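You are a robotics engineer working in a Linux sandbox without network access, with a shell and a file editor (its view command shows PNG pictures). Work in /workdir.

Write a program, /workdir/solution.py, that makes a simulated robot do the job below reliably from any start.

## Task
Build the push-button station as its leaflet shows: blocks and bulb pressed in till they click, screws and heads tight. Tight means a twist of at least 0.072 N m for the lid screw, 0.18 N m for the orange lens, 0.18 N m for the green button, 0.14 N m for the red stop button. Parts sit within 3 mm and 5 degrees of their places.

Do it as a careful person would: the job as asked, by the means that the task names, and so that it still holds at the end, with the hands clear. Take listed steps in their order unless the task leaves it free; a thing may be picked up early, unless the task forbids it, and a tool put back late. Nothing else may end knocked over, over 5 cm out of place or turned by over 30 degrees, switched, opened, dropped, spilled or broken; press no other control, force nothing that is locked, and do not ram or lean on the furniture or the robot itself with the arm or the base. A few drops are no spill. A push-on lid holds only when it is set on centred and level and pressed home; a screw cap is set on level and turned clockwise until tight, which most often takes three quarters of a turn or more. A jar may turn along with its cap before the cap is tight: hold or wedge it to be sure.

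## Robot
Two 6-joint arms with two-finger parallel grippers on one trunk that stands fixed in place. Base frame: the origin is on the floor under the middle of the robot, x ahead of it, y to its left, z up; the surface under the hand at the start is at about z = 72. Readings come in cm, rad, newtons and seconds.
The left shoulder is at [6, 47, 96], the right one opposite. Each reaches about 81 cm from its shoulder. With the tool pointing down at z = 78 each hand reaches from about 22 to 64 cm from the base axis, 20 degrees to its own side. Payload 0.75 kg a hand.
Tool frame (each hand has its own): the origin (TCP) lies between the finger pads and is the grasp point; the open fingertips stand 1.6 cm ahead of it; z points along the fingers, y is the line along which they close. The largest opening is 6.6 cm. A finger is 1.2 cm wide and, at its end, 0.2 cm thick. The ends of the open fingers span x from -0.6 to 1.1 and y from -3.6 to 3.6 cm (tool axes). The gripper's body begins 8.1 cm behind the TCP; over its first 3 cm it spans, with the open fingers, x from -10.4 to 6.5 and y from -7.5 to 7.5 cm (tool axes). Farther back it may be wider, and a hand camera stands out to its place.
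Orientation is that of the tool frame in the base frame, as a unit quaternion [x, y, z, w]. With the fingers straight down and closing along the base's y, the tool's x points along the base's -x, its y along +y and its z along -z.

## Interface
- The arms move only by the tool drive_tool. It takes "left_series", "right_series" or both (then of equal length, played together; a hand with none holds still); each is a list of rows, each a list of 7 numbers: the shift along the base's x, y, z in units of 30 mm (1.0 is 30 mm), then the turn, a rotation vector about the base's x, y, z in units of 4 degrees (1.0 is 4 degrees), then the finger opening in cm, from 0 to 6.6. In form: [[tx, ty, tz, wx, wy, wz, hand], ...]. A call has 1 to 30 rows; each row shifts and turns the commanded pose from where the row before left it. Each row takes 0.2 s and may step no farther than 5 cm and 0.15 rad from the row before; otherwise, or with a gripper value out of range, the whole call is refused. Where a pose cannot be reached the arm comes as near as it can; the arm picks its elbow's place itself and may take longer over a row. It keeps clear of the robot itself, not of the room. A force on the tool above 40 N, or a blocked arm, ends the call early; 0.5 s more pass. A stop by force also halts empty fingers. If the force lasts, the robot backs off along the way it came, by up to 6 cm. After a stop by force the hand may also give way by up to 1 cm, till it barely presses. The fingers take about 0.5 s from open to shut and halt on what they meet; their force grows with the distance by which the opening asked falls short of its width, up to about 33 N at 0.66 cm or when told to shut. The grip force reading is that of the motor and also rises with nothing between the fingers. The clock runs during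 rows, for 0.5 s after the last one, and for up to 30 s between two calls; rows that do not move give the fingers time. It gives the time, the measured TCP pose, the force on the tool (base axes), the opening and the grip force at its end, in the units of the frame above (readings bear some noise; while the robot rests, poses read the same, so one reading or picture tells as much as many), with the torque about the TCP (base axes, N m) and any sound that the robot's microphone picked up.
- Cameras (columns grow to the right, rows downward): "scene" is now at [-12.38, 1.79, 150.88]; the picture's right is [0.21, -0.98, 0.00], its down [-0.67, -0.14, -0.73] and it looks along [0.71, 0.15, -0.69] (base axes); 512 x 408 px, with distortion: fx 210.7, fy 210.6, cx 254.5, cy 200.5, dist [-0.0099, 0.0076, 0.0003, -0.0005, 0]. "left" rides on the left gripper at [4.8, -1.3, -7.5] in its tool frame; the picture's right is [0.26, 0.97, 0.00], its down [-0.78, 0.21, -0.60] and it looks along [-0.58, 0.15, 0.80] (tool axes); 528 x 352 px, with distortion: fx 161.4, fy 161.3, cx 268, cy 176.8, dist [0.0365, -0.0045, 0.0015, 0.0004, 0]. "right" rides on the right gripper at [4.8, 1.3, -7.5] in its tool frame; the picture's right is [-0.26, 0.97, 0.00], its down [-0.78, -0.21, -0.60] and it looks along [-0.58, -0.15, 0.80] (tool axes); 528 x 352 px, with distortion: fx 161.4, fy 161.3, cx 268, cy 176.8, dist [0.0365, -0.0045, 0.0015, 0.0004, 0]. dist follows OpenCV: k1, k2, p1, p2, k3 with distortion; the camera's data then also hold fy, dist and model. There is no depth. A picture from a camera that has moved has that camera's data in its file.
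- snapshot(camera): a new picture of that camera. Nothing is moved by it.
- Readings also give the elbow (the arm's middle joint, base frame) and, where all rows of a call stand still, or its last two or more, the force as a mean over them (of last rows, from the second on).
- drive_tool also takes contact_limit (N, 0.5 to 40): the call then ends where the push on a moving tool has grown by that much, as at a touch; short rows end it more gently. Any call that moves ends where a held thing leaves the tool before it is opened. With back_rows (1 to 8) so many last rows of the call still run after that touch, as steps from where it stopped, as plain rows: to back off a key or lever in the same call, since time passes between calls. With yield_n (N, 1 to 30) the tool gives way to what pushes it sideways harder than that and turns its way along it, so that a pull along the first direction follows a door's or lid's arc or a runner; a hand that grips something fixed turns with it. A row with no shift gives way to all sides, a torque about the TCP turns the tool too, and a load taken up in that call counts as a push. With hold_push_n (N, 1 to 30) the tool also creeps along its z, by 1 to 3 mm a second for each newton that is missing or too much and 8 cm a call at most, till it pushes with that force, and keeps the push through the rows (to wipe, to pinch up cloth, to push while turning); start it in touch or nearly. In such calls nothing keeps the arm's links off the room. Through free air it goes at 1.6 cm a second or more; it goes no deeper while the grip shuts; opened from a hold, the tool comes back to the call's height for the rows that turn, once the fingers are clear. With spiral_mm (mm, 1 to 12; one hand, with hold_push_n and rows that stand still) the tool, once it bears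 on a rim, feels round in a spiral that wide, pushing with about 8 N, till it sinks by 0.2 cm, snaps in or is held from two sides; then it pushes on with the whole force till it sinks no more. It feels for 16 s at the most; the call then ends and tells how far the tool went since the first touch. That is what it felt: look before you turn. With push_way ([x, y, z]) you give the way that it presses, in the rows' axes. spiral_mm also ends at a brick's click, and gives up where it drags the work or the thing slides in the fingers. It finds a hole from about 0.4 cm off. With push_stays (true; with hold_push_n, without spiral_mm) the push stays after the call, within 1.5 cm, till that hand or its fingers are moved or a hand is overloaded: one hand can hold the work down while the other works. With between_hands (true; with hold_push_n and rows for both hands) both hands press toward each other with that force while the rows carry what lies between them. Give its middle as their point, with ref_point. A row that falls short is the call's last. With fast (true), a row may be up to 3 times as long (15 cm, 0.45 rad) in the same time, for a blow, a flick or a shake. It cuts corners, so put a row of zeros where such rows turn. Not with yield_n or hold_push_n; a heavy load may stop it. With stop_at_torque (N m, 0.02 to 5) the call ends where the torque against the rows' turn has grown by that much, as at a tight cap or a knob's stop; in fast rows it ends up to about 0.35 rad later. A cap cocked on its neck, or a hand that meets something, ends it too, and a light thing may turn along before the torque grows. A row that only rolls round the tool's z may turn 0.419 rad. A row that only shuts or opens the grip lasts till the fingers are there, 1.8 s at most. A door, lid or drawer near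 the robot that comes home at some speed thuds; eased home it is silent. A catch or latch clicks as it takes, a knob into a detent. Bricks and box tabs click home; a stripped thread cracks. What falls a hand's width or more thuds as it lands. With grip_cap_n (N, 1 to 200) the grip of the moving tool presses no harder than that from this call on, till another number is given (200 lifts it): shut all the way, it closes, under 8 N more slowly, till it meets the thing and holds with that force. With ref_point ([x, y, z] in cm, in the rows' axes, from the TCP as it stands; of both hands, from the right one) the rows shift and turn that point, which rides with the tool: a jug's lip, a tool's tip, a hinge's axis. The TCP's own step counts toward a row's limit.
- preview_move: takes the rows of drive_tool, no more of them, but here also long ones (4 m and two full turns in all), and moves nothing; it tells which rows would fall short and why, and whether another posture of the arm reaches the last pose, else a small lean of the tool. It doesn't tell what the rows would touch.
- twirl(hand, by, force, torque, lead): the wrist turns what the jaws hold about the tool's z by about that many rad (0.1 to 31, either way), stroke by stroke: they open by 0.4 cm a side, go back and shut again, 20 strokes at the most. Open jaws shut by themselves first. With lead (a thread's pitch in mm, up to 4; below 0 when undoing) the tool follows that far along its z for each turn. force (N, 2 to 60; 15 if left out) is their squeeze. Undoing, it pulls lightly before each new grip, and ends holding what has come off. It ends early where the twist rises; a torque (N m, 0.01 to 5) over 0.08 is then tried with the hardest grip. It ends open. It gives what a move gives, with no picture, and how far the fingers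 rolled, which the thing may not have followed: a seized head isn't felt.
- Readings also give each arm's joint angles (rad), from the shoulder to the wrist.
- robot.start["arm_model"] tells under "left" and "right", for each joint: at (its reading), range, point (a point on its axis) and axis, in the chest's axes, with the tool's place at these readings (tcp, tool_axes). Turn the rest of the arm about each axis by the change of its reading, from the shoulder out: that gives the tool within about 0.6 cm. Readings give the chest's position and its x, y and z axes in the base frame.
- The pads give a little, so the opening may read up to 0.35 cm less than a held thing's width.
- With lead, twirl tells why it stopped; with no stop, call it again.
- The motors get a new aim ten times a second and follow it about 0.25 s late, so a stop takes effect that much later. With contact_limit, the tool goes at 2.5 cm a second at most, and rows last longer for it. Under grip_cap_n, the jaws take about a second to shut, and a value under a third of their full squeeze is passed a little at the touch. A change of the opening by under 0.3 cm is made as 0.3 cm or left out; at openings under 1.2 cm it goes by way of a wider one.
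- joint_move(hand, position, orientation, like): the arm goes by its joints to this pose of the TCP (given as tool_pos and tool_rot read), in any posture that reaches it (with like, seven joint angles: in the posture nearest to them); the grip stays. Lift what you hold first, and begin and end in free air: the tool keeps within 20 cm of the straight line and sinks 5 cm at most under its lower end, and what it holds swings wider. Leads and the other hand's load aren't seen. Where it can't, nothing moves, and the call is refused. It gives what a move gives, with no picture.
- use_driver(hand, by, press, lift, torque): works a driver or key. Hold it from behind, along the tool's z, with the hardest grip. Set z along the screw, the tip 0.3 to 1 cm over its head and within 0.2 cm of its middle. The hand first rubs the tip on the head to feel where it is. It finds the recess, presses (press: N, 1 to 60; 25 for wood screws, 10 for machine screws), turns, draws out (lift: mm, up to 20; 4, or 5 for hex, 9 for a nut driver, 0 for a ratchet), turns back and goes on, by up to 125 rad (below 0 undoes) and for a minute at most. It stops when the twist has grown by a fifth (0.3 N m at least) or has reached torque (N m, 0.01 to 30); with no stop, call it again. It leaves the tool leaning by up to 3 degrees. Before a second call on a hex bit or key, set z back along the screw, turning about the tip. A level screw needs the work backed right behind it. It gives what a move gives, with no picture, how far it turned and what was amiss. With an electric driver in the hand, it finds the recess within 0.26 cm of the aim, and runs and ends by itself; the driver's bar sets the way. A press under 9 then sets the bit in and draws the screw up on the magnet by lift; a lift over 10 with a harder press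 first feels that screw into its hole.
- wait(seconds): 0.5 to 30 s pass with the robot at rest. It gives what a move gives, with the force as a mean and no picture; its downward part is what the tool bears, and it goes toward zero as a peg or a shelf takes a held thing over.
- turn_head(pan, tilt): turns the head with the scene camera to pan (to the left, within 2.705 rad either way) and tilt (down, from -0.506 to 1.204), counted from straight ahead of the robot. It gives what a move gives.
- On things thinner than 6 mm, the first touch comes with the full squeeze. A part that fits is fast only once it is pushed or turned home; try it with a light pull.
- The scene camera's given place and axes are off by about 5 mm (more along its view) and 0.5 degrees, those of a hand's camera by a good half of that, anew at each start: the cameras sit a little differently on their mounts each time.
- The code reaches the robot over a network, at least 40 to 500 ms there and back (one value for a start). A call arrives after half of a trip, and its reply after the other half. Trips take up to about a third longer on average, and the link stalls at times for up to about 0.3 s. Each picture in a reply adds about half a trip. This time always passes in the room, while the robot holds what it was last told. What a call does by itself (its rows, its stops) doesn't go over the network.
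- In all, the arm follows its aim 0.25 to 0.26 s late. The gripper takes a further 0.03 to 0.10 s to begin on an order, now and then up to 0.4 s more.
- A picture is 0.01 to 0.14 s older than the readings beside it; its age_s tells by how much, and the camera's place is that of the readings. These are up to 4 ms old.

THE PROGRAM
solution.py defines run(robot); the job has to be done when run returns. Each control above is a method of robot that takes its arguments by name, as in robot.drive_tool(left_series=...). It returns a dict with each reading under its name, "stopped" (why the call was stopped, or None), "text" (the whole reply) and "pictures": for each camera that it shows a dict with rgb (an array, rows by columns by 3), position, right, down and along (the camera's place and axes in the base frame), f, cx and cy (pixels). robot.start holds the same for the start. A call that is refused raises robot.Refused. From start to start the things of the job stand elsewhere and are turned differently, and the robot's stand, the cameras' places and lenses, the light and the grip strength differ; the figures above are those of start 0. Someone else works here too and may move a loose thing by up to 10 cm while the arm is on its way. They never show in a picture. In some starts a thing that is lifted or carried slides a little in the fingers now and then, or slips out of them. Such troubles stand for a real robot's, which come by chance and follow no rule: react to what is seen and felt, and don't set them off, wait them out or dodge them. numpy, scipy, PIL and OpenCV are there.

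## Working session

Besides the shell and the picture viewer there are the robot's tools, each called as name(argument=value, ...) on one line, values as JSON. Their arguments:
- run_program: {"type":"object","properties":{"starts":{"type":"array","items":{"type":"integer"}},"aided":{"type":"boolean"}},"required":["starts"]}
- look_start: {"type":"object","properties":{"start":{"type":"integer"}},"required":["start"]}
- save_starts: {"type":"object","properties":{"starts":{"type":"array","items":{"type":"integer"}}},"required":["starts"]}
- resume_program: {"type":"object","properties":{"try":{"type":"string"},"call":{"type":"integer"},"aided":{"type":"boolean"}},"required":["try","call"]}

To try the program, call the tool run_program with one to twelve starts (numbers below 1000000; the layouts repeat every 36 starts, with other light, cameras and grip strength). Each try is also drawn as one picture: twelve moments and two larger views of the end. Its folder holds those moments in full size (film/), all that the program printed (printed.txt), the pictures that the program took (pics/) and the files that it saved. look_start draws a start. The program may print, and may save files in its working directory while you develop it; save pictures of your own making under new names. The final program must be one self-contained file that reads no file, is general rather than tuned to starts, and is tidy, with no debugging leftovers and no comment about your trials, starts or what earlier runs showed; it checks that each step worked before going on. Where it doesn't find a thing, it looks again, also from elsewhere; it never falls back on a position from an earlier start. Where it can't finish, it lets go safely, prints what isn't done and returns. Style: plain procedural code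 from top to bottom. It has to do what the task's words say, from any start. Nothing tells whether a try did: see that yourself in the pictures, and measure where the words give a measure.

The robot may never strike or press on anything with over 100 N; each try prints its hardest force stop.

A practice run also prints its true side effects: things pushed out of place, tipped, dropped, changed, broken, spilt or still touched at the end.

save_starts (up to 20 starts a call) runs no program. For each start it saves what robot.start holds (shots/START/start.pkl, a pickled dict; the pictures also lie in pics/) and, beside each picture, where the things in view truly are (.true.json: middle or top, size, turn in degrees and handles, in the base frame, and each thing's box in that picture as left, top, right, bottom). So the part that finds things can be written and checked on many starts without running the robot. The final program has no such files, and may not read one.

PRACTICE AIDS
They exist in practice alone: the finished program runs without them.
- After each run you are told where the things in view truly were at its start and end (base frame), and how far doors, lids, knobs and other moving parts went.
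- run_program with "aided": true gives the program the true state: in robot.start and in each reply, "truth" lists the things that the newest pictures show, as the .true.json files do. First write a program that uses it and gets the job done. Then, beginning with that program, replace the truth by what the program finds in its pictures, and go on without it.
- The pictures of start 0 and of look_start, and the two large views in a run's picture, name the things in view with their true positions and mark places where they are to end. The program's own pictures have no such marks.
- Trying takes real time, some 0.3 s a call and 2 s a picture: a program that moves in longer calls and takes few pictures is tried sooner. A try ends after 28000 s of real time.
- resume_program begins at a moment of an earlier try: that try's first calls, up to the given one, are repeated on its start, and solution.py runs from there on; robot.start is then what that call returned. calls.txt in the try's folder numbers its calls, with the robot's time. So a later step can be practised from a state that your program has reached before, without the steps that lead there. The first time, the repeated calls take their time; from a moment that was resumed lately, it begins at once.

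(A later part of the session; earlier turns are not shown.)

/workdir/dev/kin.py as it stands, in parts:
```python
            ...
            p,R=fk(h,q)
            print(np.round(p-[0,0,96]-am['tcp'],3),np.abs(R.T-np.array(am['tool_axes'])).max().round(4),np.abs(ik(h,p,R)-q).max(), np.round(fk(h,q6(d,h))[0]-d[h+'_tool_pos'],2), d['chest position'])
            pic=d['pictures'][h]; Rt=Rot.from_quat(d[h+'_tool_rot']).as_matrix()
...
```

View /workdir/v/a.png

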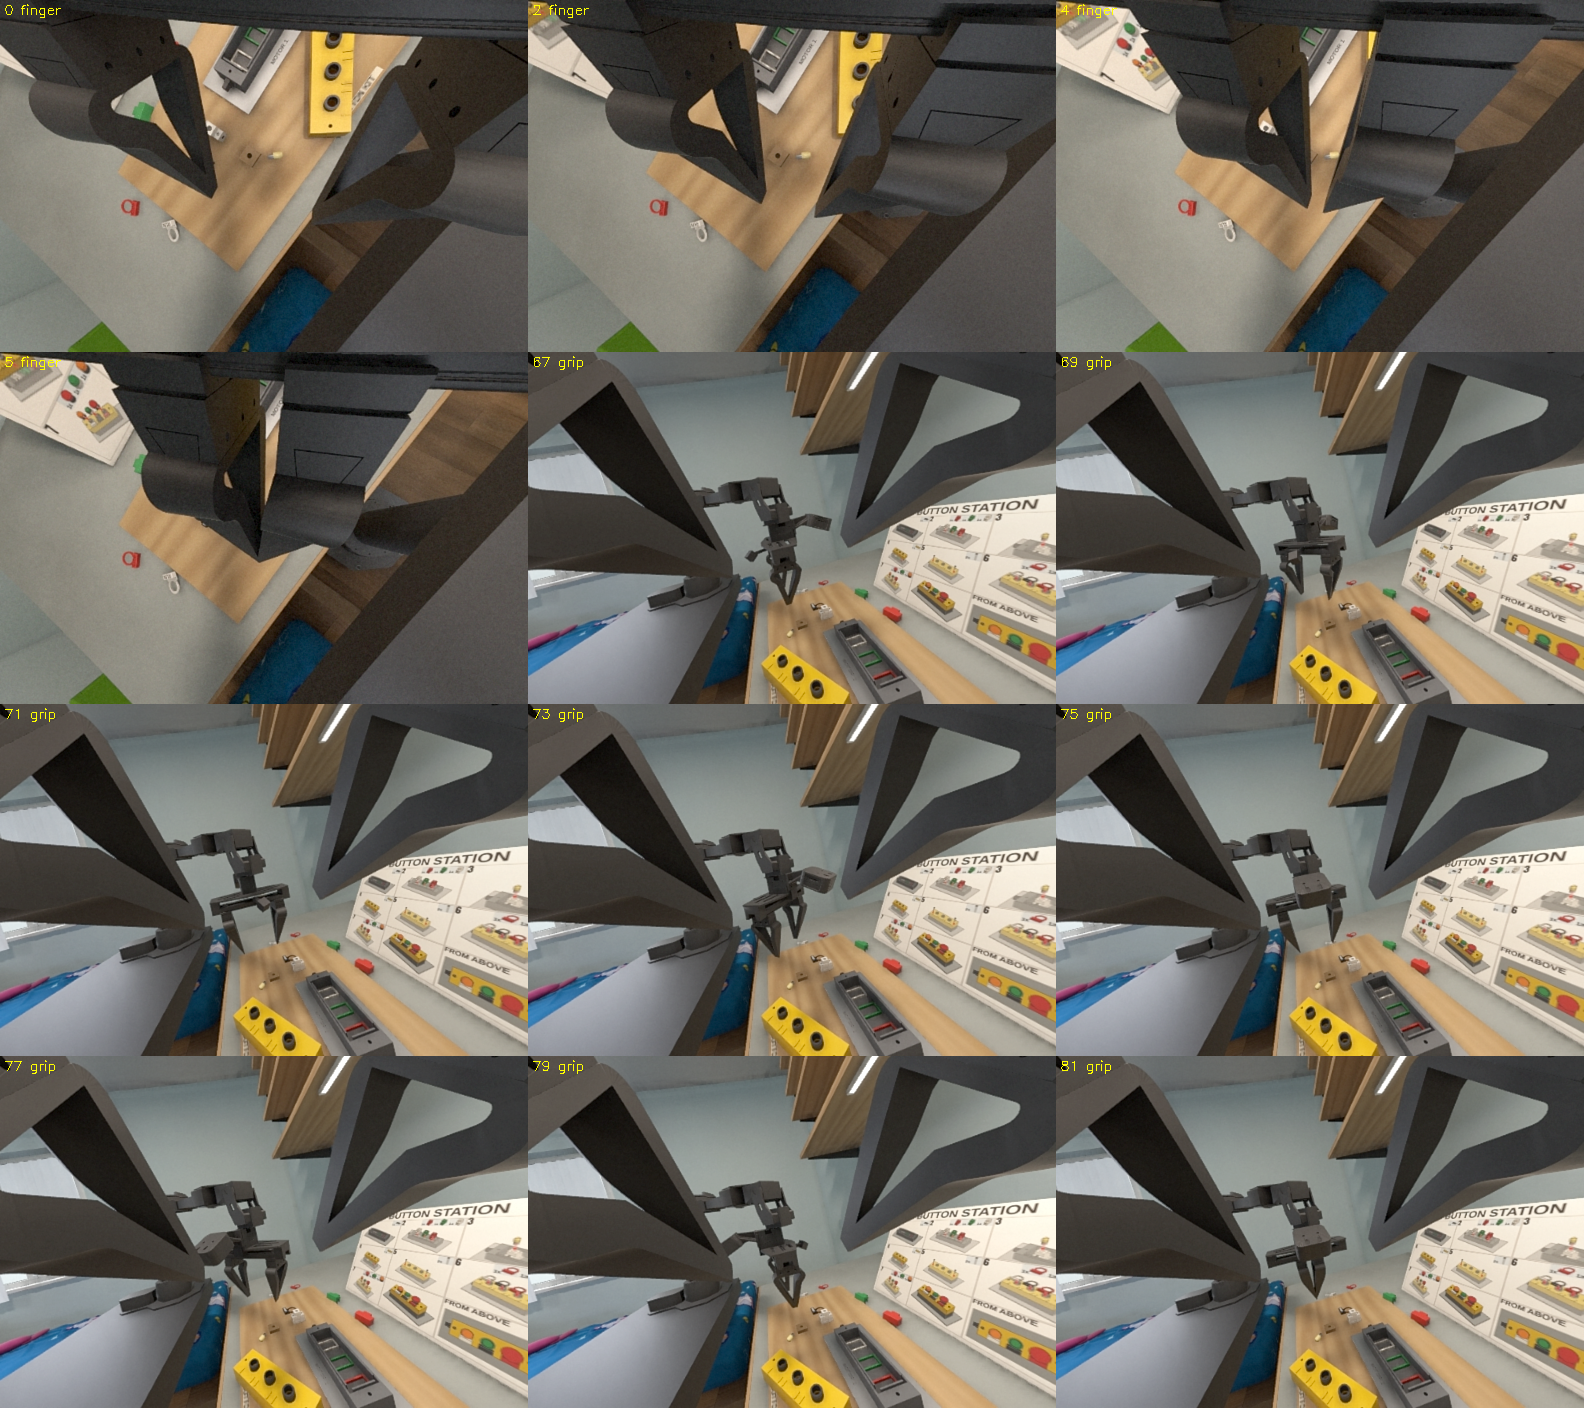

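```bash
cd /workdir; mkdir -p src; cat > src/10_geometry.py <<'E'
# ---------------------------------------------------------------- poses and arm geometry

X, Y, Z = np.eye(3)
SIDE = {"left": 1.0, "right": -1.0}
UPPER_ARM, FOREARM, HAND = np.array([5.955, 0.0, 30.0]), 30.0, 19.975
JOINT_LOW = np.array([-3.054, -1.815, 0.035, -3.054, -1.832, -3.054])
JOINT_HIGH = np.array([3.054, 1.2217, 3.106, 3.054, 2.199, 3.054])


def unit(v):
    return np.asarray(v, float) / (np.linalg.norm(v, axis=-1, keepdims=True) + 1e-12)


def rot_x(a):
    return np.array([[1, 0, 0], [0, cos(a), -sin(a)], [0, sin(a), cos(a)]])


def rot_y(a):
    return np.array([[cos(a), 0, sin(a)], [0, 1, 0], [-sin(a), 0, cos(a)]])


def rot_z(a):
    return np.array([[cos(a), -sin(a), 0], [sin(a), cos(a), 0], [0, 0, 1]])


def rot(vector):
    return cv2.Rodrigues(np.asarray(vector, float))[0]


def rot_vector(R):
    return Rotation.from_matrix(R).as_rotvec()


def pose(R=np.eye(3), p=(0, 0, 0)):
    T = np.eye(4)
    T[:3, :3], T[:3, 3] = R, p
    return T


def shift(p):
    return pose(p=p)


def inverse(T):
    return pose(T[:3, :3].T, -T[:3, :3].T @ T[:3, 3])


def apply(T, points):
    return np.asarray(points, float) @ T[:3, :3].T + T[:3, 3]


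def nudge(T, step):
    """T shifted by step[:3] and turned about its own origin by step[3:]."""
    return pose(rot(step[3:]) @ T[:3, :3], T[:3, 3] + step[:3])


def difference(A, B):
    """The step that nudges B onto A."""
    return np.r_[A[:3, 3] - B[:3, 3], rot_vector(A[:3, :3] @ B[:3, :3].T)]


def shoulder(hand):
    return np.array([6.0, 47.0 * SIDE[hand], 96.0])


def arm_chain(hand, q):
    """The tool pose, and the axis and a point of each joint."""
    way = -SIDE[hand]
    waist = rot_z(way * q[0])
    elbow = shoulder(hand) + waist @ rot_y(q[1]) @ UPPER_ARM
    forearm = waist @ rot_y(q[1] + q[2]) @ rot_z(way * q[3])
    wrist = elbow + FOREARM * forearm[:, 2]
    tool = forearm @ rot_y(q[4]) @ rot_z(way * q[5])
    axes = [way * Z, waist[:, 1], waist[:, 1], way * forearm[:, 2], forearm[:, 1], way * tool[:, 2]]
    points = [shoulder(hand), shoulder(hand), elbow, wrist, wrist, wrist]
    return pose(tool, wrist + HAND * tool[:, 2]), np.array(axes), np.array(points)


def forward(hand, q):
    return arm_chain(hand, q)[0]


def jacobian(hand, q):
    T, axes, points = arm_chain(hand, q)
    return np.vstack([np.cross(axes, T[:3, 3] - points).T, axes.T])


def joints_for(hand, T):
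    """Joint angles (elbow up, wrist bent down) for a tool pose, or None beyond the arm's length."""
    way, upper, bend = -SIDE[hand], hypot(UPPER_ARM[0], UPPER_ARM[2]), atan2(UPPER_ARM[0], UPPER_ARM[2])
    wrist = T[:3, 3] - HAND * T[:3, 2] - shoulder(hand)
    fold = (wrist @ wrist - upper ** 2 - FOREARM ** 2) / (2 * upper * FOREARM)
    if abs(fold) > 1:
        return None
    fold, heading = acos(fold), atan2(wrist[1], wrist[0])
    lean = atan2(hypot(wrist[0], wrist[1]), wrist[2]) - atan2(FOREARM * sin(fold), upper + FOREARM * cos(fold))
    M = (rot_z(heading) @ rot_y(lean + fold)).T @ T[:3, :3]
    return np.array([way * heading, lean - bend, fold + bend, way * atan2(M[1, 2], M[0, 2]),
                     atan2(hypot(M[0, 2], M[1, 2]), M[2, 2]), way * atan2(M[2, 1], -M[2, 0])])
E
cat > src/00_head.py <<'E'
"""Builds the push-button station: blocks, bulb, lid, screws, legend plates and heads, in the leaflet's order."""

from math import acos, atan2, cos, degrees, hypot, pi, radians, sin

import cv2
import numpy as np
from scipy.spatial import ConvexHull
from scipy.spatial.transform import Rotation
E
cat > src/20_shapes.py <<'E'
# ---------------------------------------------------------------- shapes
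# A shape has "edges" (rows of point, direction, the two face normals, sharpness and length)
# and "solids" (convex bodies, as their corners and their face planes).

def edge_rows(a, b, normal_1, normal_2, sharp, spacing):
    a, b = np.asarray(a, float), np.asarray(b, float)
    length = np.linalg.norm(b - a)
    count = max(1, round(length / spacing))
    points = a + np.outer((np.arange(count) + 0.5) / count, b - a)
    return np.c_[points, np.tile(np.r_[unit(b - a), normal_1, normal_2, sharp, length / count], (count, 1))]


def join(*shapes):
    return {"edges": np.vstack([s["edges"] for s in shapes]), "solids": [b for s in shapes for b in s["solids"]]}


def moved(shape, T):
    edges, R = shape["edges"].copy(), T[:3, :3]
    edges[:, :12] = (edges[:, :12].reshape(-1, 3) @ R.T).reshape(-1, 12)
    edges[:, :3] += T[:3, 3]
    back = inverse(T)
    return {"edges": edges, "solids": [(apply(T, corners), planes @ back) for corners, planes in shape["solids"]]}


def hull(corners):
    """A convex body without edges: it only hides things and stands in the way."""
    found = ConvexHull(corners)
    planes = np.unique(found.equations.round(5), axis=0)
    return {"edges": np.zeros((0, 14)), "solids": [(found.points[found.vertices], planes)]}


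def filler(xs, ys, zs):
    return hull([(x, y, z) for x in xs for y in ys for z in zs])


def rectangle(xs, ys):
    return [(xs[0], ys[0]), (xs[1], ys[0]), (xs[1], ys[1]), (xs[0], ys[1])]


def circle(x, y, radius, count=24):
    return [(x + radius * cos(2 * pi * k / count), y + radius * sin(2 * pi * k / count)) for k in range(count)]


def marking(outline, z, spacing=0.3, closed=True):
    """A line that is seen from above."""
    pairs = zip(outline, outline[1:] + outline[:1] * closed)
    return {"edges": np.vstack([edge_rows((*a, z), (*b, z), Z, Z, 1, spacing) for a, b in pairs]), "solids": []}


def prism(outline, zs, spacing=0.25):
    """The edges of an upright body with an anticlockwise outline."""
    points = np.c_[outline, np.zeros(len(outline))]
    following = np.roll(points, -1, axis=0)
    normals = unit(np.cross(following - points, Z))
    rows = []
    for k, (a, b) in enumerate(zip(points, following)):
        rows += [edge_rows(a + zs[0] * Z, b + zs[0] * Z, normals[k], -Z, 1, spacing),
                 edge_rows(a + zs[1] * Z, b + zs[1] * Z, normals[k], Z, 1, spacing),
                 edge_rows(a + zs[0] * Z, a + zs[1] * Z, normals[k], normals[k - 1], 1, spacing)]
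    return {"edges": np.vstack(rows), "solids": []}


def box(xs, ys, zs, spacing=0.25):
    return join(prism(rectangle(xs, ys), zs, spacing), filler(xs, ys, zs))


def lathe(profile, sharp=(), count=32, spacing=0.15):
    """A convex turned body from (radius, z) pairs, bottom to top; sharp lists the rims that show as lines."""
    profile = np.array(profile, float)
    steps = np.diff(profile, axis=0)
    slopes = np.vstack([[0, -1], unit(np.c_[steps[:, 1], -steps[:, 0]]), [0, 1]])
    half = pi / count
    ahead, behind = rot_z(half), rot_z(-half)
    points = np.c_[profile[:, 0] * (1 + half ** 2 / 3), 0 * profile[:, 0], profile[:, 1]]
    normals = np.c_[slopes[:, 0], 0 * slopes[:, 0], slopes[:, 1]]
    rows = [edge_rows(behind @ p, ahead @ p, normals[k], normals[k + 1], k in sharp, 9) for k, p in enumerate(points)]
    rows += [edge_rows(ahead @ a, ahead @ b, n, ahead @ ahead @ n, 0, spacing)
             for a, b, n in zip(points, points[1:], normals[1:])]
    wedge = {"edges": np.vstack(rows), "solids": []}
    body = hull([(*xy, z) for radius, z in profile for xy in circle(0, 0, radius, 12)])
    return join(body, *[moved(wedge, pose(rot_z(2 * half * k))) for k in range(count)])
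E
cat > src/30_vision.py <<'E'
# ---------------------------------------------------------------- fitting shapes to pictures
# A view holds a picture, its lens, its camera's pose and the solids that ride in front of it.

def project(view, points):
    """Pixels and depths of points in the base frame."""
    local = (np.asarray(points, float) - view["camera"][:3, 3]) @ view["camera"][:3, :3]
    depth = np.maximum(local[..., 2], 1e-3)
    x, y = np.clip(local[..., 0] / depth, -2.2, 2.2), np.clip(local[..., 1] / depth, -1.6, 1.6)
    k1, k2, p1, p2 = view["dist"][:4]
    r2 = x * x + y * y
    scale = 1 + k1 * r2 + k2 * r2 * r2
    bent = np.stack([x * scale + 2 * p1 * x * y + p2 * (r2 + 2 * x * x),
                     y * scale + 2 * p2 * x * y + p1 * (r2 + 2 * y * y)], axis=-1)
    return bent * view["lens"].diagonal()[:2] + view["lens"][:2, 2], local[..., 2]


def rays(view, pixels):
    flat = cv2.undistortPoints(np.asarray(pixels, float).reshape(-1, 1, 2), view["lens"], view["dist"])[:, 0]
    return unit(np.c_[flat, np.ones(len(flat))] @ view["camera"][:3, :3].T)


def on_level(view, pixels, z):
    """Where the lines of sight through pixels meet the height z."""
    eye, way = view["camera"][:3, 3], rays(view, pixels)
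    return eye + way * ((z - eye[2]) / np.minimum(way[:, 2:], -1e-3))


def in_picture(view, pixels, depth, margin=4):
    rows, columns = view["rgb"].shape[:2]
    return (depth > 2) & (pixels > margin).all(-1) & (pixels < (columns - margin, rows - margin)).all(-1)


def hidden(eye, points, solids, inset=0.02):
    """Which points lie behind or inside one of the solids."""
    covered = np.zeros(len(points), bool)
    sight = points - eye
    way = unit(sight)
    for corners, planes in solids:
        middle = corners.mean(0)
        radius2, offset = ((corners - middle) ** 2).sum(1).max(), middle - eye
        near = np.flatnonzero(~covered & (offset @ offset - (way @ offset) ** 2 < radius2))
        if len(near):
            rate = sight[near] @ planes[:, :3].T + 1e-12
            crossing = -(planes[:, :3] @ eye + planes[:, 3] + inset) / rate
            enter, leave = np.where(rate < 0, crossing, 0).max(1), np.where(rate > 0, crossing, 1).min(1)
            covered[near] = np.maximum(enter, 0) < np.minimum(leave, 1)
    return covered


def sample(image, pixels):
    return cv2.remap(image, pixels.astype(np.float32), None, cv2.INTER_LINEAR, borderMode=cv2.BORDER_REPLICATE)


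def visible_edges(view, shape, T, others=()):
    """Numbers of the edge rows that the camera can see when the shape is at T."""
    edges, eye = shape["edges"], apply(inverse(T), view["camera"][:3, 3])
    sight = eye - edges[:, :3]
    first, second = (sight * edges[:, 6:9]).sum(1) > 0, (sight * edges[:, 9:12]).sum(1) > 0
    keep = np.flatnonzero((first != second) | (first & (edges[:, 12] > 0)))
    keep = keep[in_picture(view, *project(view, apply(T, edges[keep, :3])))]
    keep = keep[~hidden(eye, edges[keep, :3], shape["solids"])]
    return keep[~hidden(view["camera"][:3, 3], apply(T, edges[keep, :3]), view["solids"] + list(others))]


def edge_pixels(view, edges, T):
    """For edge rows: points, pixels, normals in the picture, and the length in pixels that each stands for."""
    points = apply(T, edges[:, :3])
    pixels = project(view, points)[0]
    along = (project(view, points + 0.01 * edges[:, 3:6] @ T[:3, :3].T)[0] - pixels) / 0.01
    return points, pixels, unit(along[:, ::-1] * (1, -1)), np.linalg.norm(along, axis=1) * edges[:, 13]


def edge_candidates(view, pixels, normals, reach):
    """Offsets along the normals, and strengths (0 to 1), of the three clearest steps in colour near each pixel."""
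    steps = np.arange(-reach - 1.5, reach + 1.6, 0.5)
    line = pixels[:, None] + steps[None, :, None] * normals[:, None]
    aside = (normals[:, ::-1] * (1, -1))[:, None]
    strips = [sample(view["tone"], line + k * aside) for k in (-1, 0, 1)]
    profile = sum(strips) / 3
    across = np.linalg.norm(profile[:, 4:] + profile[:, 3:-1] - profile[:, 1:-3] - profile[:, :-4], axis=2) / 3
    along = np.linalg.norm(strips[2] - strips[0], axis=2)[:, 3:-3] / 2
    before, here, after = across[:, :-2], across[:, 1:-1], across[:, 2:]
    peaks = np.where((here > before) & (here >= after), np.maximum(here - 1.2 * along, 0), 0)
    best = np.argsort(-peaks, axis=1)[:, :3]
    offsets = steps[3:-3] + 0.25 * (after - before) / np.maximum(2 * here - before - after, 1e-6)
    strength = np.take_along_axis(peaks, best, 1)
    return np.take_along_axis(offsets, best, 1).clip(-99, 99), strength ** 2 / (strength ** 2 + 3.0 ** 2)


def pixel_gradient(view, points, pixels, normals):
    """How far each pixel moves along its normal for a shift of its point."""
    return np.stack([((project(view, points + 0.01 * axis)[0] - pixels) * normals).sum(1) / 0.01
                     for axis in np.eye(3)], axis=1)


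def fit(views, shape, T, prior, reaches=(6, 3, 2), others=()):
    """Moves a shape from T onto the edges in the views.

    prior(T) gives residuals, in standard deviations, for what else is known about the pose.
    Returns the pose, the share of the visible edges that were found, and their length in pixels.
    """
    found = length = 0.0
    for reach in reaches:
        slopes, offsets, strengths, weights = [], [], [], []
        for view in views:
            edges = shape["edges"][visible_edges(view, shape, T, others)]
            if len(edges):
                points, pixels, normals, spans = edge_pixels(view, edges, T)
                gradient = pixel_gradient(view, points, pixels, normals)
                offset, strength = edge_candidates(view, pixels, normals, reach)
                slopes.append(np.c_[gradient, np.cross(points - T[:3, 3], gradient)])
                offsets.append(offset)
                strengths.append(strength)
                weights.append(np.minimum(spans, 6))
        if not slopes:
            return T, 0.0, 0.0
        slopes, offsets, strengths, weights = map(np.concatenate, (slopes, offsets, strengths, weights))
        known = prior(T)
        pull = np.stack([(prior(nudge(T, 1e-4 * axis)) - known) / 1e-4 for axis in np.eye(6)], axis=1)
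        step = np.zeros(6)
        for width in np.geomspace(0.7 * reach, max(0.2 * reach, 0.5), 6):
            miss = offsets - (slopes @ step)[:, None]
            match = strengths * np.exp(-0.5 * (miss / width) ** 2)
            share = match / (match.sum(1, keepdims=True) + 0.15) * (weights / (6 * width ** 2))[:, None]
            normal = (slopes.T * share.sum(1)) @ slopes + pull.T @ pull + 1e-3 * np.eye(6)
            step = np.linalg.solve(normal, slopes.T @ (share * offsets).sum(1) - pull.T @ known)
        T = nudge(T, step)
        match = strengths * np.exp(-0.5 * ((offsets - (slopes @ step)[:, None]) / 0.7) ** 2)
        length = weights.sum()
        found = match.max(1) @ weights / (length + 1e-9)
    return T, found, length


def near_pose(T0, shift_sd, turn_sd):
    """A prior that ties a pose to T0 (cm and degrees, one number or one for each base axis)."""
    spread = np.r_[np.ones(3) * shift_sd, np.radians(np.ones(3) * turn_sd)]
    return lambda T: difference(T, T0) / spread
E
cat > dev/base.py <<'E'
import glob,os,sys,pickle,time,json
os.environ.setdefault('OPENBLAS_NUM_THREADS','1')
for _f in sorted(glob.glob(os.environ.get('SRC','/workdir/src')+'/*.py')): exec(compile(open(_f).read(),_f,'exec'))
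np.set_printoptions(precision=3,suppress=True,linewidth=200)
def rawview(pic):
    rgb=pic['rgb'].astype(np.float32)
    return dict(rgb=rgb,tone=cv2.GaussianBlur(22*np.sqrt(rgb+8),(0,0),0.5),lens=np.array([[pic['f'],0,pic['cx']],[0,pic['fy'],pic['cy']],[0,0,1.]]),dist=np.array(pic['dist'],float),
        camera=pose(Rotation.from_matrix(np.c_[pic['right'],pic['down'],pic['along']]).as_matrix(),pic['position']),solids=[])
def draw(view,items,sc=2,crop=None,text='',flip=True,gamma=0.75):
    "items: (shape,T[,colour[,others]]); crop: (point3d, half)"
    im=(255*(np.clip(view['rgb'][...,::-1],0,255)/255.)**gamma).astype(np.uint8)
    o=np.zeros(2)
    if crop is not None:
        c=project(view,crop[0])[0] if len(crop[0])==3 else np.array(crop[0]); hw=np.ones(2,int)*crop[1]
        o=np.round(c-hw); im=cv2.warpAffine(im,np.float32([[1,0,-o[0]],[0,1,-o[1]]]),tuple(int(k) for k in 2*hw))
    im=cv2.resize(im,None,fx=sc,fy=sc,interpolation=cv2.INTER_CUBIC)
    for it in items:
        sh,T=it[:2]; col=it[2] if len(it)>2 else (255,255,0)
        e=sh['edges'][visible_edges(view,sh,T,it[3] if len(it)>3 else ())]
        if not len(e): continue
        for u in project(view,apply(T,e[:,:3]))[0]:
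            u=((u-o)+0.5)*sc-0.5
            cv2.circle(im,(int(round(u[0]*8)),int(round(u[1]*8))),5 if sc<3 else 8,col,-1,cv2.LINE_AA,3)
    if flip and view['rgb'].shape[0]==352: im=im[::-1,::-1].copy()
    for k,t in enumerate(text.split('\n')): cv2.putText(im,t,(4,14+14*k),0,0.45,(0,255,255),1)
    return im
def grid(ims,cols,out='/workdir/v/a.png'):
    H=max(i.shape[0] for i in ims);W=max(i.shape[1] for i in ims);R=(len(ims)+cols-1)//cols
    o=np.zeros((R*H,cols*W,3),np.uint8)
    for k,i in enumerate(ims): o[k//cols*H:k//cols*H+i.shape[0],k%cols*W:k%cols*W+i.shape[1]]=i
    cv2.imwrite(out,o)
E
cat > dev/f1.py <<'E'
from base import *
L=pickle.load(open('/workdir/runs/007_start13/log.pkl','rb'))
ims=[]
for i in (0,2):
    im=L[i]['pictures']['left']['rgb'][...,::-1]
    im=(255*(im/255.)**0.5).astype(np.uint8)[100:352]
    im=cv2.resize(im,None,fx=3,fy=3,interpolation=cv2.INTER_CUBIC)
    ims.append(im)
grid(ims,1)
E
cd dev; python3 f1.py
```

```text
(no output)
```

View /workdir/v/a.png

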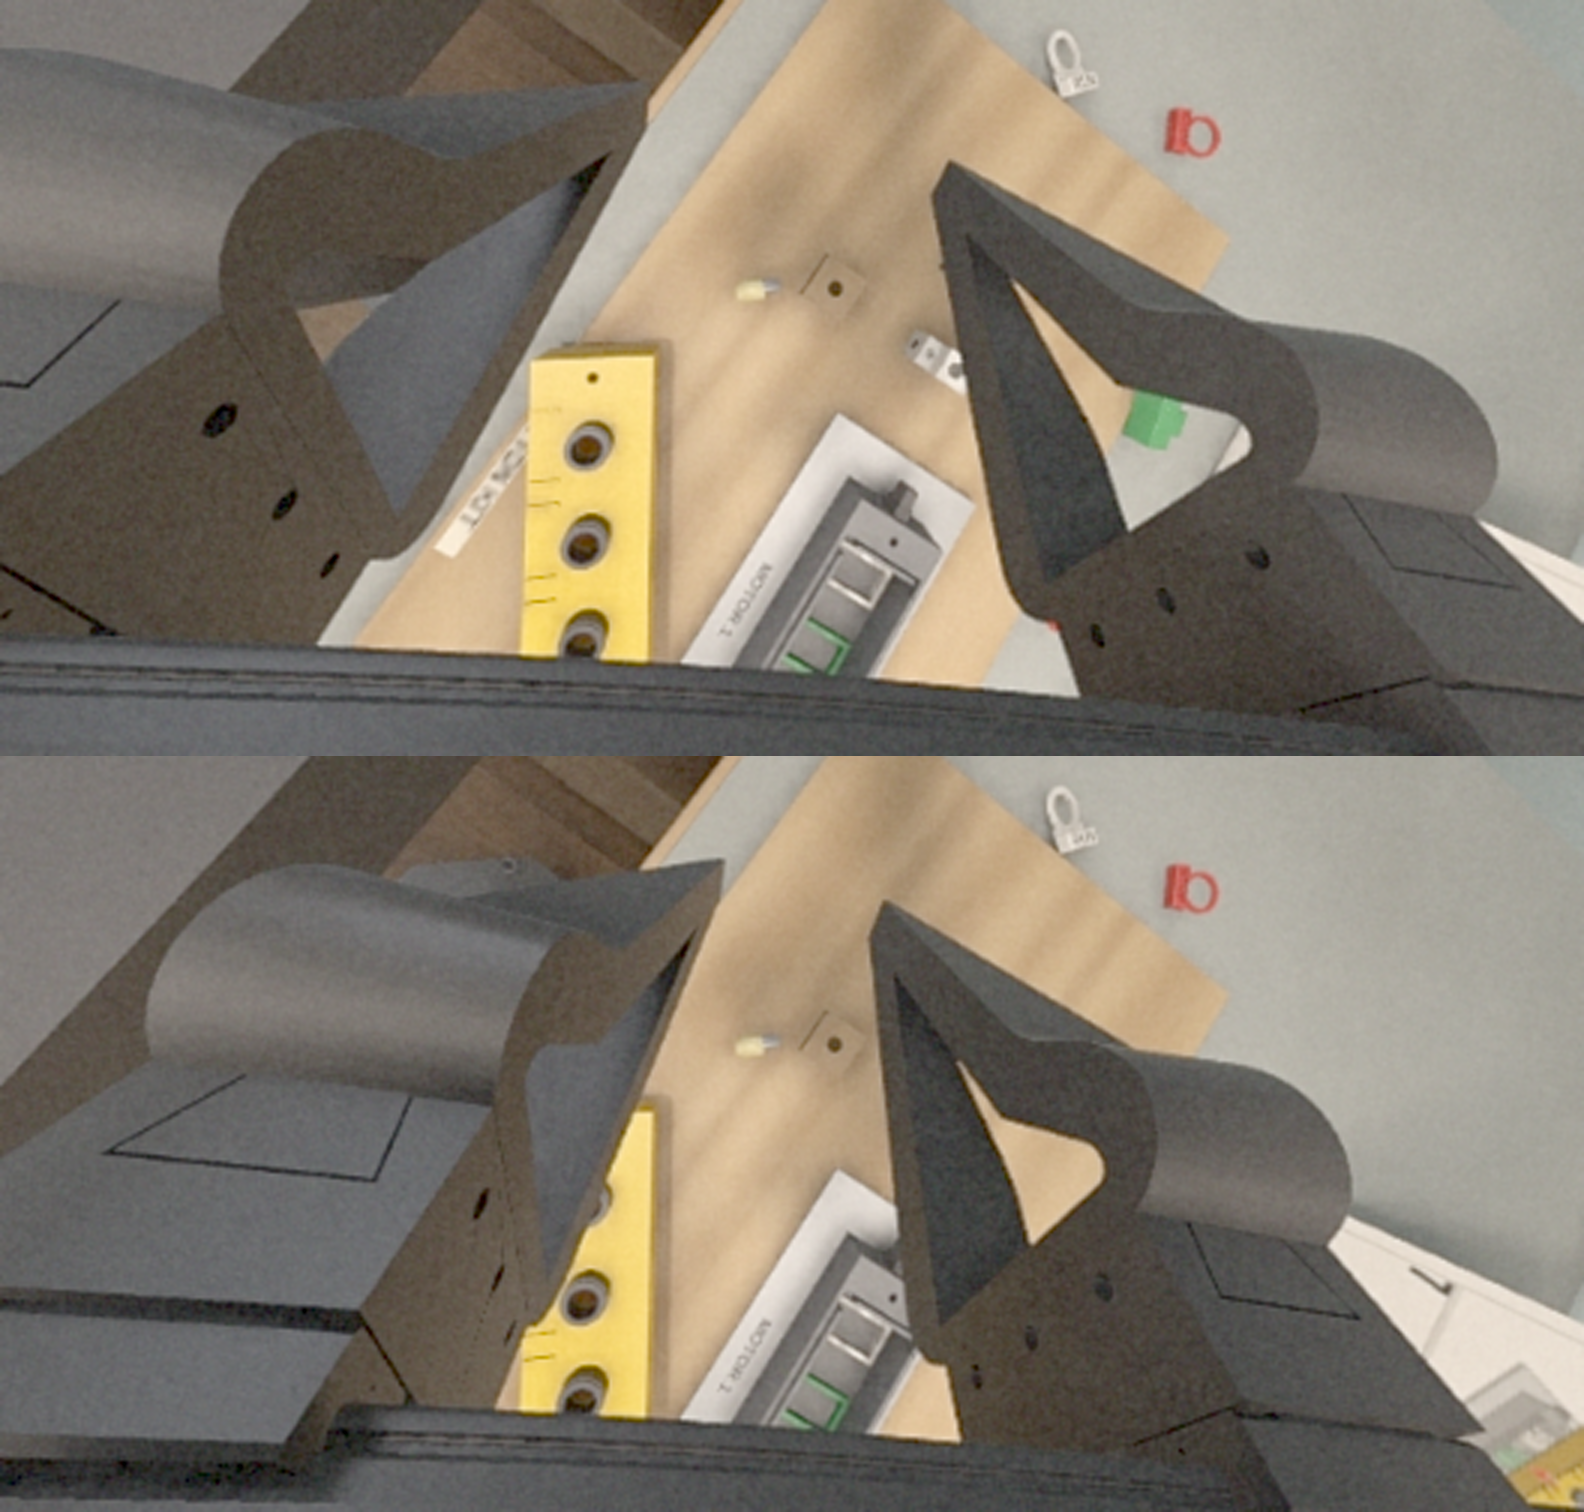

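```bash
cd /workdir/dev; cat > f2.py <<'E'
from base import *
L=pickle.load(open('/workdir/runs/007_start13/log.pkl','rb'))
# nominal mount
for h in SIDE:
    Ts=[]
    for s in (13,3,10,20):
        TT=[]
        for r in pickle.load(open(f'/workdir/runs/007_start{s}/log.pkl','rb')):
            if r['cam']==h:
                st=r['state']; T=pose(Rotation.from_quat(st[h+'_tool_rot']).as_matrix(),st[h+'_tool_pos'])
                TT.append(inverse(T)@rawview(r['pictures'][h])['camera'])
        TT=np.array(TT); print(h,s,TT[:,:3,3].mean(0),TT[:,:3,3].std(0),Rotation.from_matrix(TT[:,:3,:3]).mean().as_euler('ZXY',degrees=True),Rotation.from_matrix(TT[:,:3,:3]).as_euler('ZXY',degrees=True).std(0))
        Ts+=list(TT)
    Ts=np.array(Ts)
    if h=='left': M=pose(Rotation.from_matrix(Ts[:,:3,:3]).mean().as_matrix(),Ts[:,:3,3].mean(0))
v=rawview(L[0]['pictures']['left']); v['camera']=M
F={'A':[(650,81),(950,160),(724,858),(885,900)],'B':[(648,118),(932,195),(719,897),(869,935)],'C':[(612,150),(967,232),(697,930),(895,973)],
'D':[(397,517),(1047,580),None,(940,1322)],'E1':[(219,420),(1257,556),(481,1205),(1103,1286)],'E2':[(285,503),(1166,600),(497,1278),(1031,1338)],'E3':[(330,565),(1098,634),(511,1333),(976,1378)],
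'F':[(370,560),(1058,622),None,(946,1366)],'G':[(450,158),(1140,308),(627,945),(1025,1040)],'H':[(222,313),(1292,486),(494,1107),(1132,1214)],'Ho':[None,(1476,518),(150,1060),(1330,1246)],'I':[(420,270),(1120,385),None,(1003,1118)]}
def px(u): return [(u[0]+.5)/3-.5,(u[1]%756+.5)/3-.5+100]
for k,obs in F.items():
    A=[];b=[]
    for j,u in enumerate(obs):
        if u is None: continue
        sg=-1 if j%2==0 else 1; g=(6.6,3.5)[j//2]
        d=rays(v,px(u))[0]*[1,sg,1]; e=M[:3,3]*[1,sg,1]-[0,g/2,0]
        P=np.eye(3)-np.outer(d,d); A.append(np.c_[P,sg*P[:,1]]*[1,1,1,0]); b.append(P@e)
    s=np.linalg.lstsq(np.vstack(A),np.concatenate(b),rcond=None); print(k,s[0][:3],np.abs(np.vstack(A)@s[0]-np.concatenate(b)).max())
# outline of right finger on its pad plane
for u in [(950,160),(932,195),(965,380),(1003,560),(1020,605),(1058,622),(1040,230),(1140,308),(1200,312),(1270,335),(1310,385),(1318,430),(1292,486),(1430,678),(1078,692)]:
    d=rays(v,px(u))[0]; e=M[:3,3]; print(u,e+d*(3.3-e[1])/d[1])
E
python3 f2.py
```

```text
left 13 [ 4.933 -1.347 -7.433] [0.021 0.017 0.016] [ 75.168 -36.603   0.004] [0.056 0.078 0.082]
left 3 [ 4.933 -1.347 -7.426] [0.021 0.017 0.021] [ 75.205 -36.63    0.021] [0.058 0.065 0.055]
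left 10 [ 4.932 -1.347 -7.429] [0.021 0.013 0.018] [ 75.128 -36.599   0.054] [0.097 0.075 0.116]
left 20 [ 4.937 -1.343 -7.43 ] [0.016 0.02  0.021] [ 75.118 -36.644  -0.055] [0.085 0.063 0.083]
right 13 [ 4.86   1.156 -7.473] [0.013 0.018 0.011] [104.863 -36.649   0.048] [0.056 0.071 0.085]
right 3 [ 4.861  1.164 -7.478] [0.017 0.015 0.017] [104.877 -36.645   0.01 ] [0.056 0.06  0.069]
right 10 [ 4.867  1.154 -7.483] [0.017 0.017 0.013] [104.773 -36.718   0.051] [0.084 0.09  0.139]
right 20 [ 4.855  1.162 -7.482] [0.022 0.02  0.015] [104.816 -36.577   0.005] [0.075 0.055 0.065]
A [0.262 0.33  3.442] 0.13276221403873384
B [-0.722  0.286  3.388] 0.15704539484815638
C [-0.408  0.481  1.265] 0.11493304455706593
D [-2.725  1.188 -4.494] 0.12873904473029846
E1 [ 0.66   1.165 -5.298] 0.10759516075078501
E2 [-0.688  1.172 -5.287] 0.11692438223429735
E3 [-1.968  1.126 -5.31 ] 0.12380095697109772
F [-2.859  1.228 -4.952] 0.13311733911596801
G [ 1.567  0.848 -2.787] 0.15016486505121396
H [ 1.411  1.171 -4.954] 0.10086256644804825
Ho [ 1.449  3.223 -4.977] 0.03444002613211494
I [ 0.236  1.231 -3.054] 0.15377961570981458
(950, 160) [0.571 3.3   2.636]
(932, 195) [-0.438  3.3    2.658]
(965, 380) [-1.427  3.3   -2.007]
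(1003, 560) [-1.865  3.3   -4.631]
(1020, 605) [-1.785  3.3   -5.153]
(1058, 622) [-1.158  3.3   -5.484]
(1040, 230) [ 1.541  3.3   -1.375]
(1140, 308) [ 2.05   3.3   -3.509]
(1200, 312) [ 2.516  3.3   -4.   ]
(1270, 335) [ 2.822  3.3   -4.548]
(1310, 385) [ 2.762  3.3   -5.001]
(1318, 430) [ 2.569  3.3   -5.264]
(1292, 486) [ 2.126  3.3   -5.474]
(1430, 678) [ 2.04   3.3   -6.545]
(1078, 692) [-1.226  3.3   -6.05 ]
```

```bash
cd /workdir/dev; cat >> f2.py <<'E'
print('----')
from scipy.optimize import least_squares
K=list(F)
def res(x):
    v['camera']=nudge(M,x[:6]); r=[x[:3]/0.2,x[3:6]/0.005]
    for i,k in enumerate(K):
        P=x[7+3*i:10+3*i]
        for j,u in enumerate(F[k]):
            if u is None: continue
            sg=-1 if j%2==0 else 1; g=(6.6,3.5)[j//2]
            r.append((project(v,(P+[0,x[6]*g/2,0])*[1,sg,1])[0]-px(u))/0.5)
    r.append([(x[9]-1.6)/0.05])
    return np.concatenate(r)
x0=np.r_[np.zeros(6),1,np.tile([0,0.5,-2],len(K))]
s=least_squares(res,x0); print(s.x[:3],np.degrees(s.x[3:6]),s.x[6],np.sqrt(2*s.cost/len(s.fun)))
for i,k in enumerate(K): print(k,s.x[7+3*i:10+3*i])
ims=[draw(rawview(L[i]['pictures']['left']),[],4,((264,160),(66,44)),flip=False,gamma=.5) for i in (1,2,3,4,5)]+[draw(rawview(L[i]['pictures']['right']),[],4,((264,160),(66,44)),flip=False,gamma=.5) for i in (35,36,37,38)]
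grid(ims,3)
E
python3 f2.py | sed -n '/----/,$p'
```

```text
----
[ 0.     0.251 -0.03 ] [-0.058 -0.004 -0.206] 0.933960775143335 1.2984160583759117
A [1.044 0.021 1.602]
B [ 0.212 -0.006  1.588]
C [ 0.489  0.144 -0.222]
D [-1.266  0.625 -5.089]
E1 [ 1.368  0.726 -5.681]
E2 [ 0.257  0.72  -5.675]
E3 [-0.807  0.68  -5.697]
F [-1.32   0.627 -5.473]
G [ 2.116  0.477 -3.564]
H [ 1.999  0.731 -5.392]
Ho [ 2.054  2.456 -5.429]
I [ 1.062  0.724 -3.868]
```

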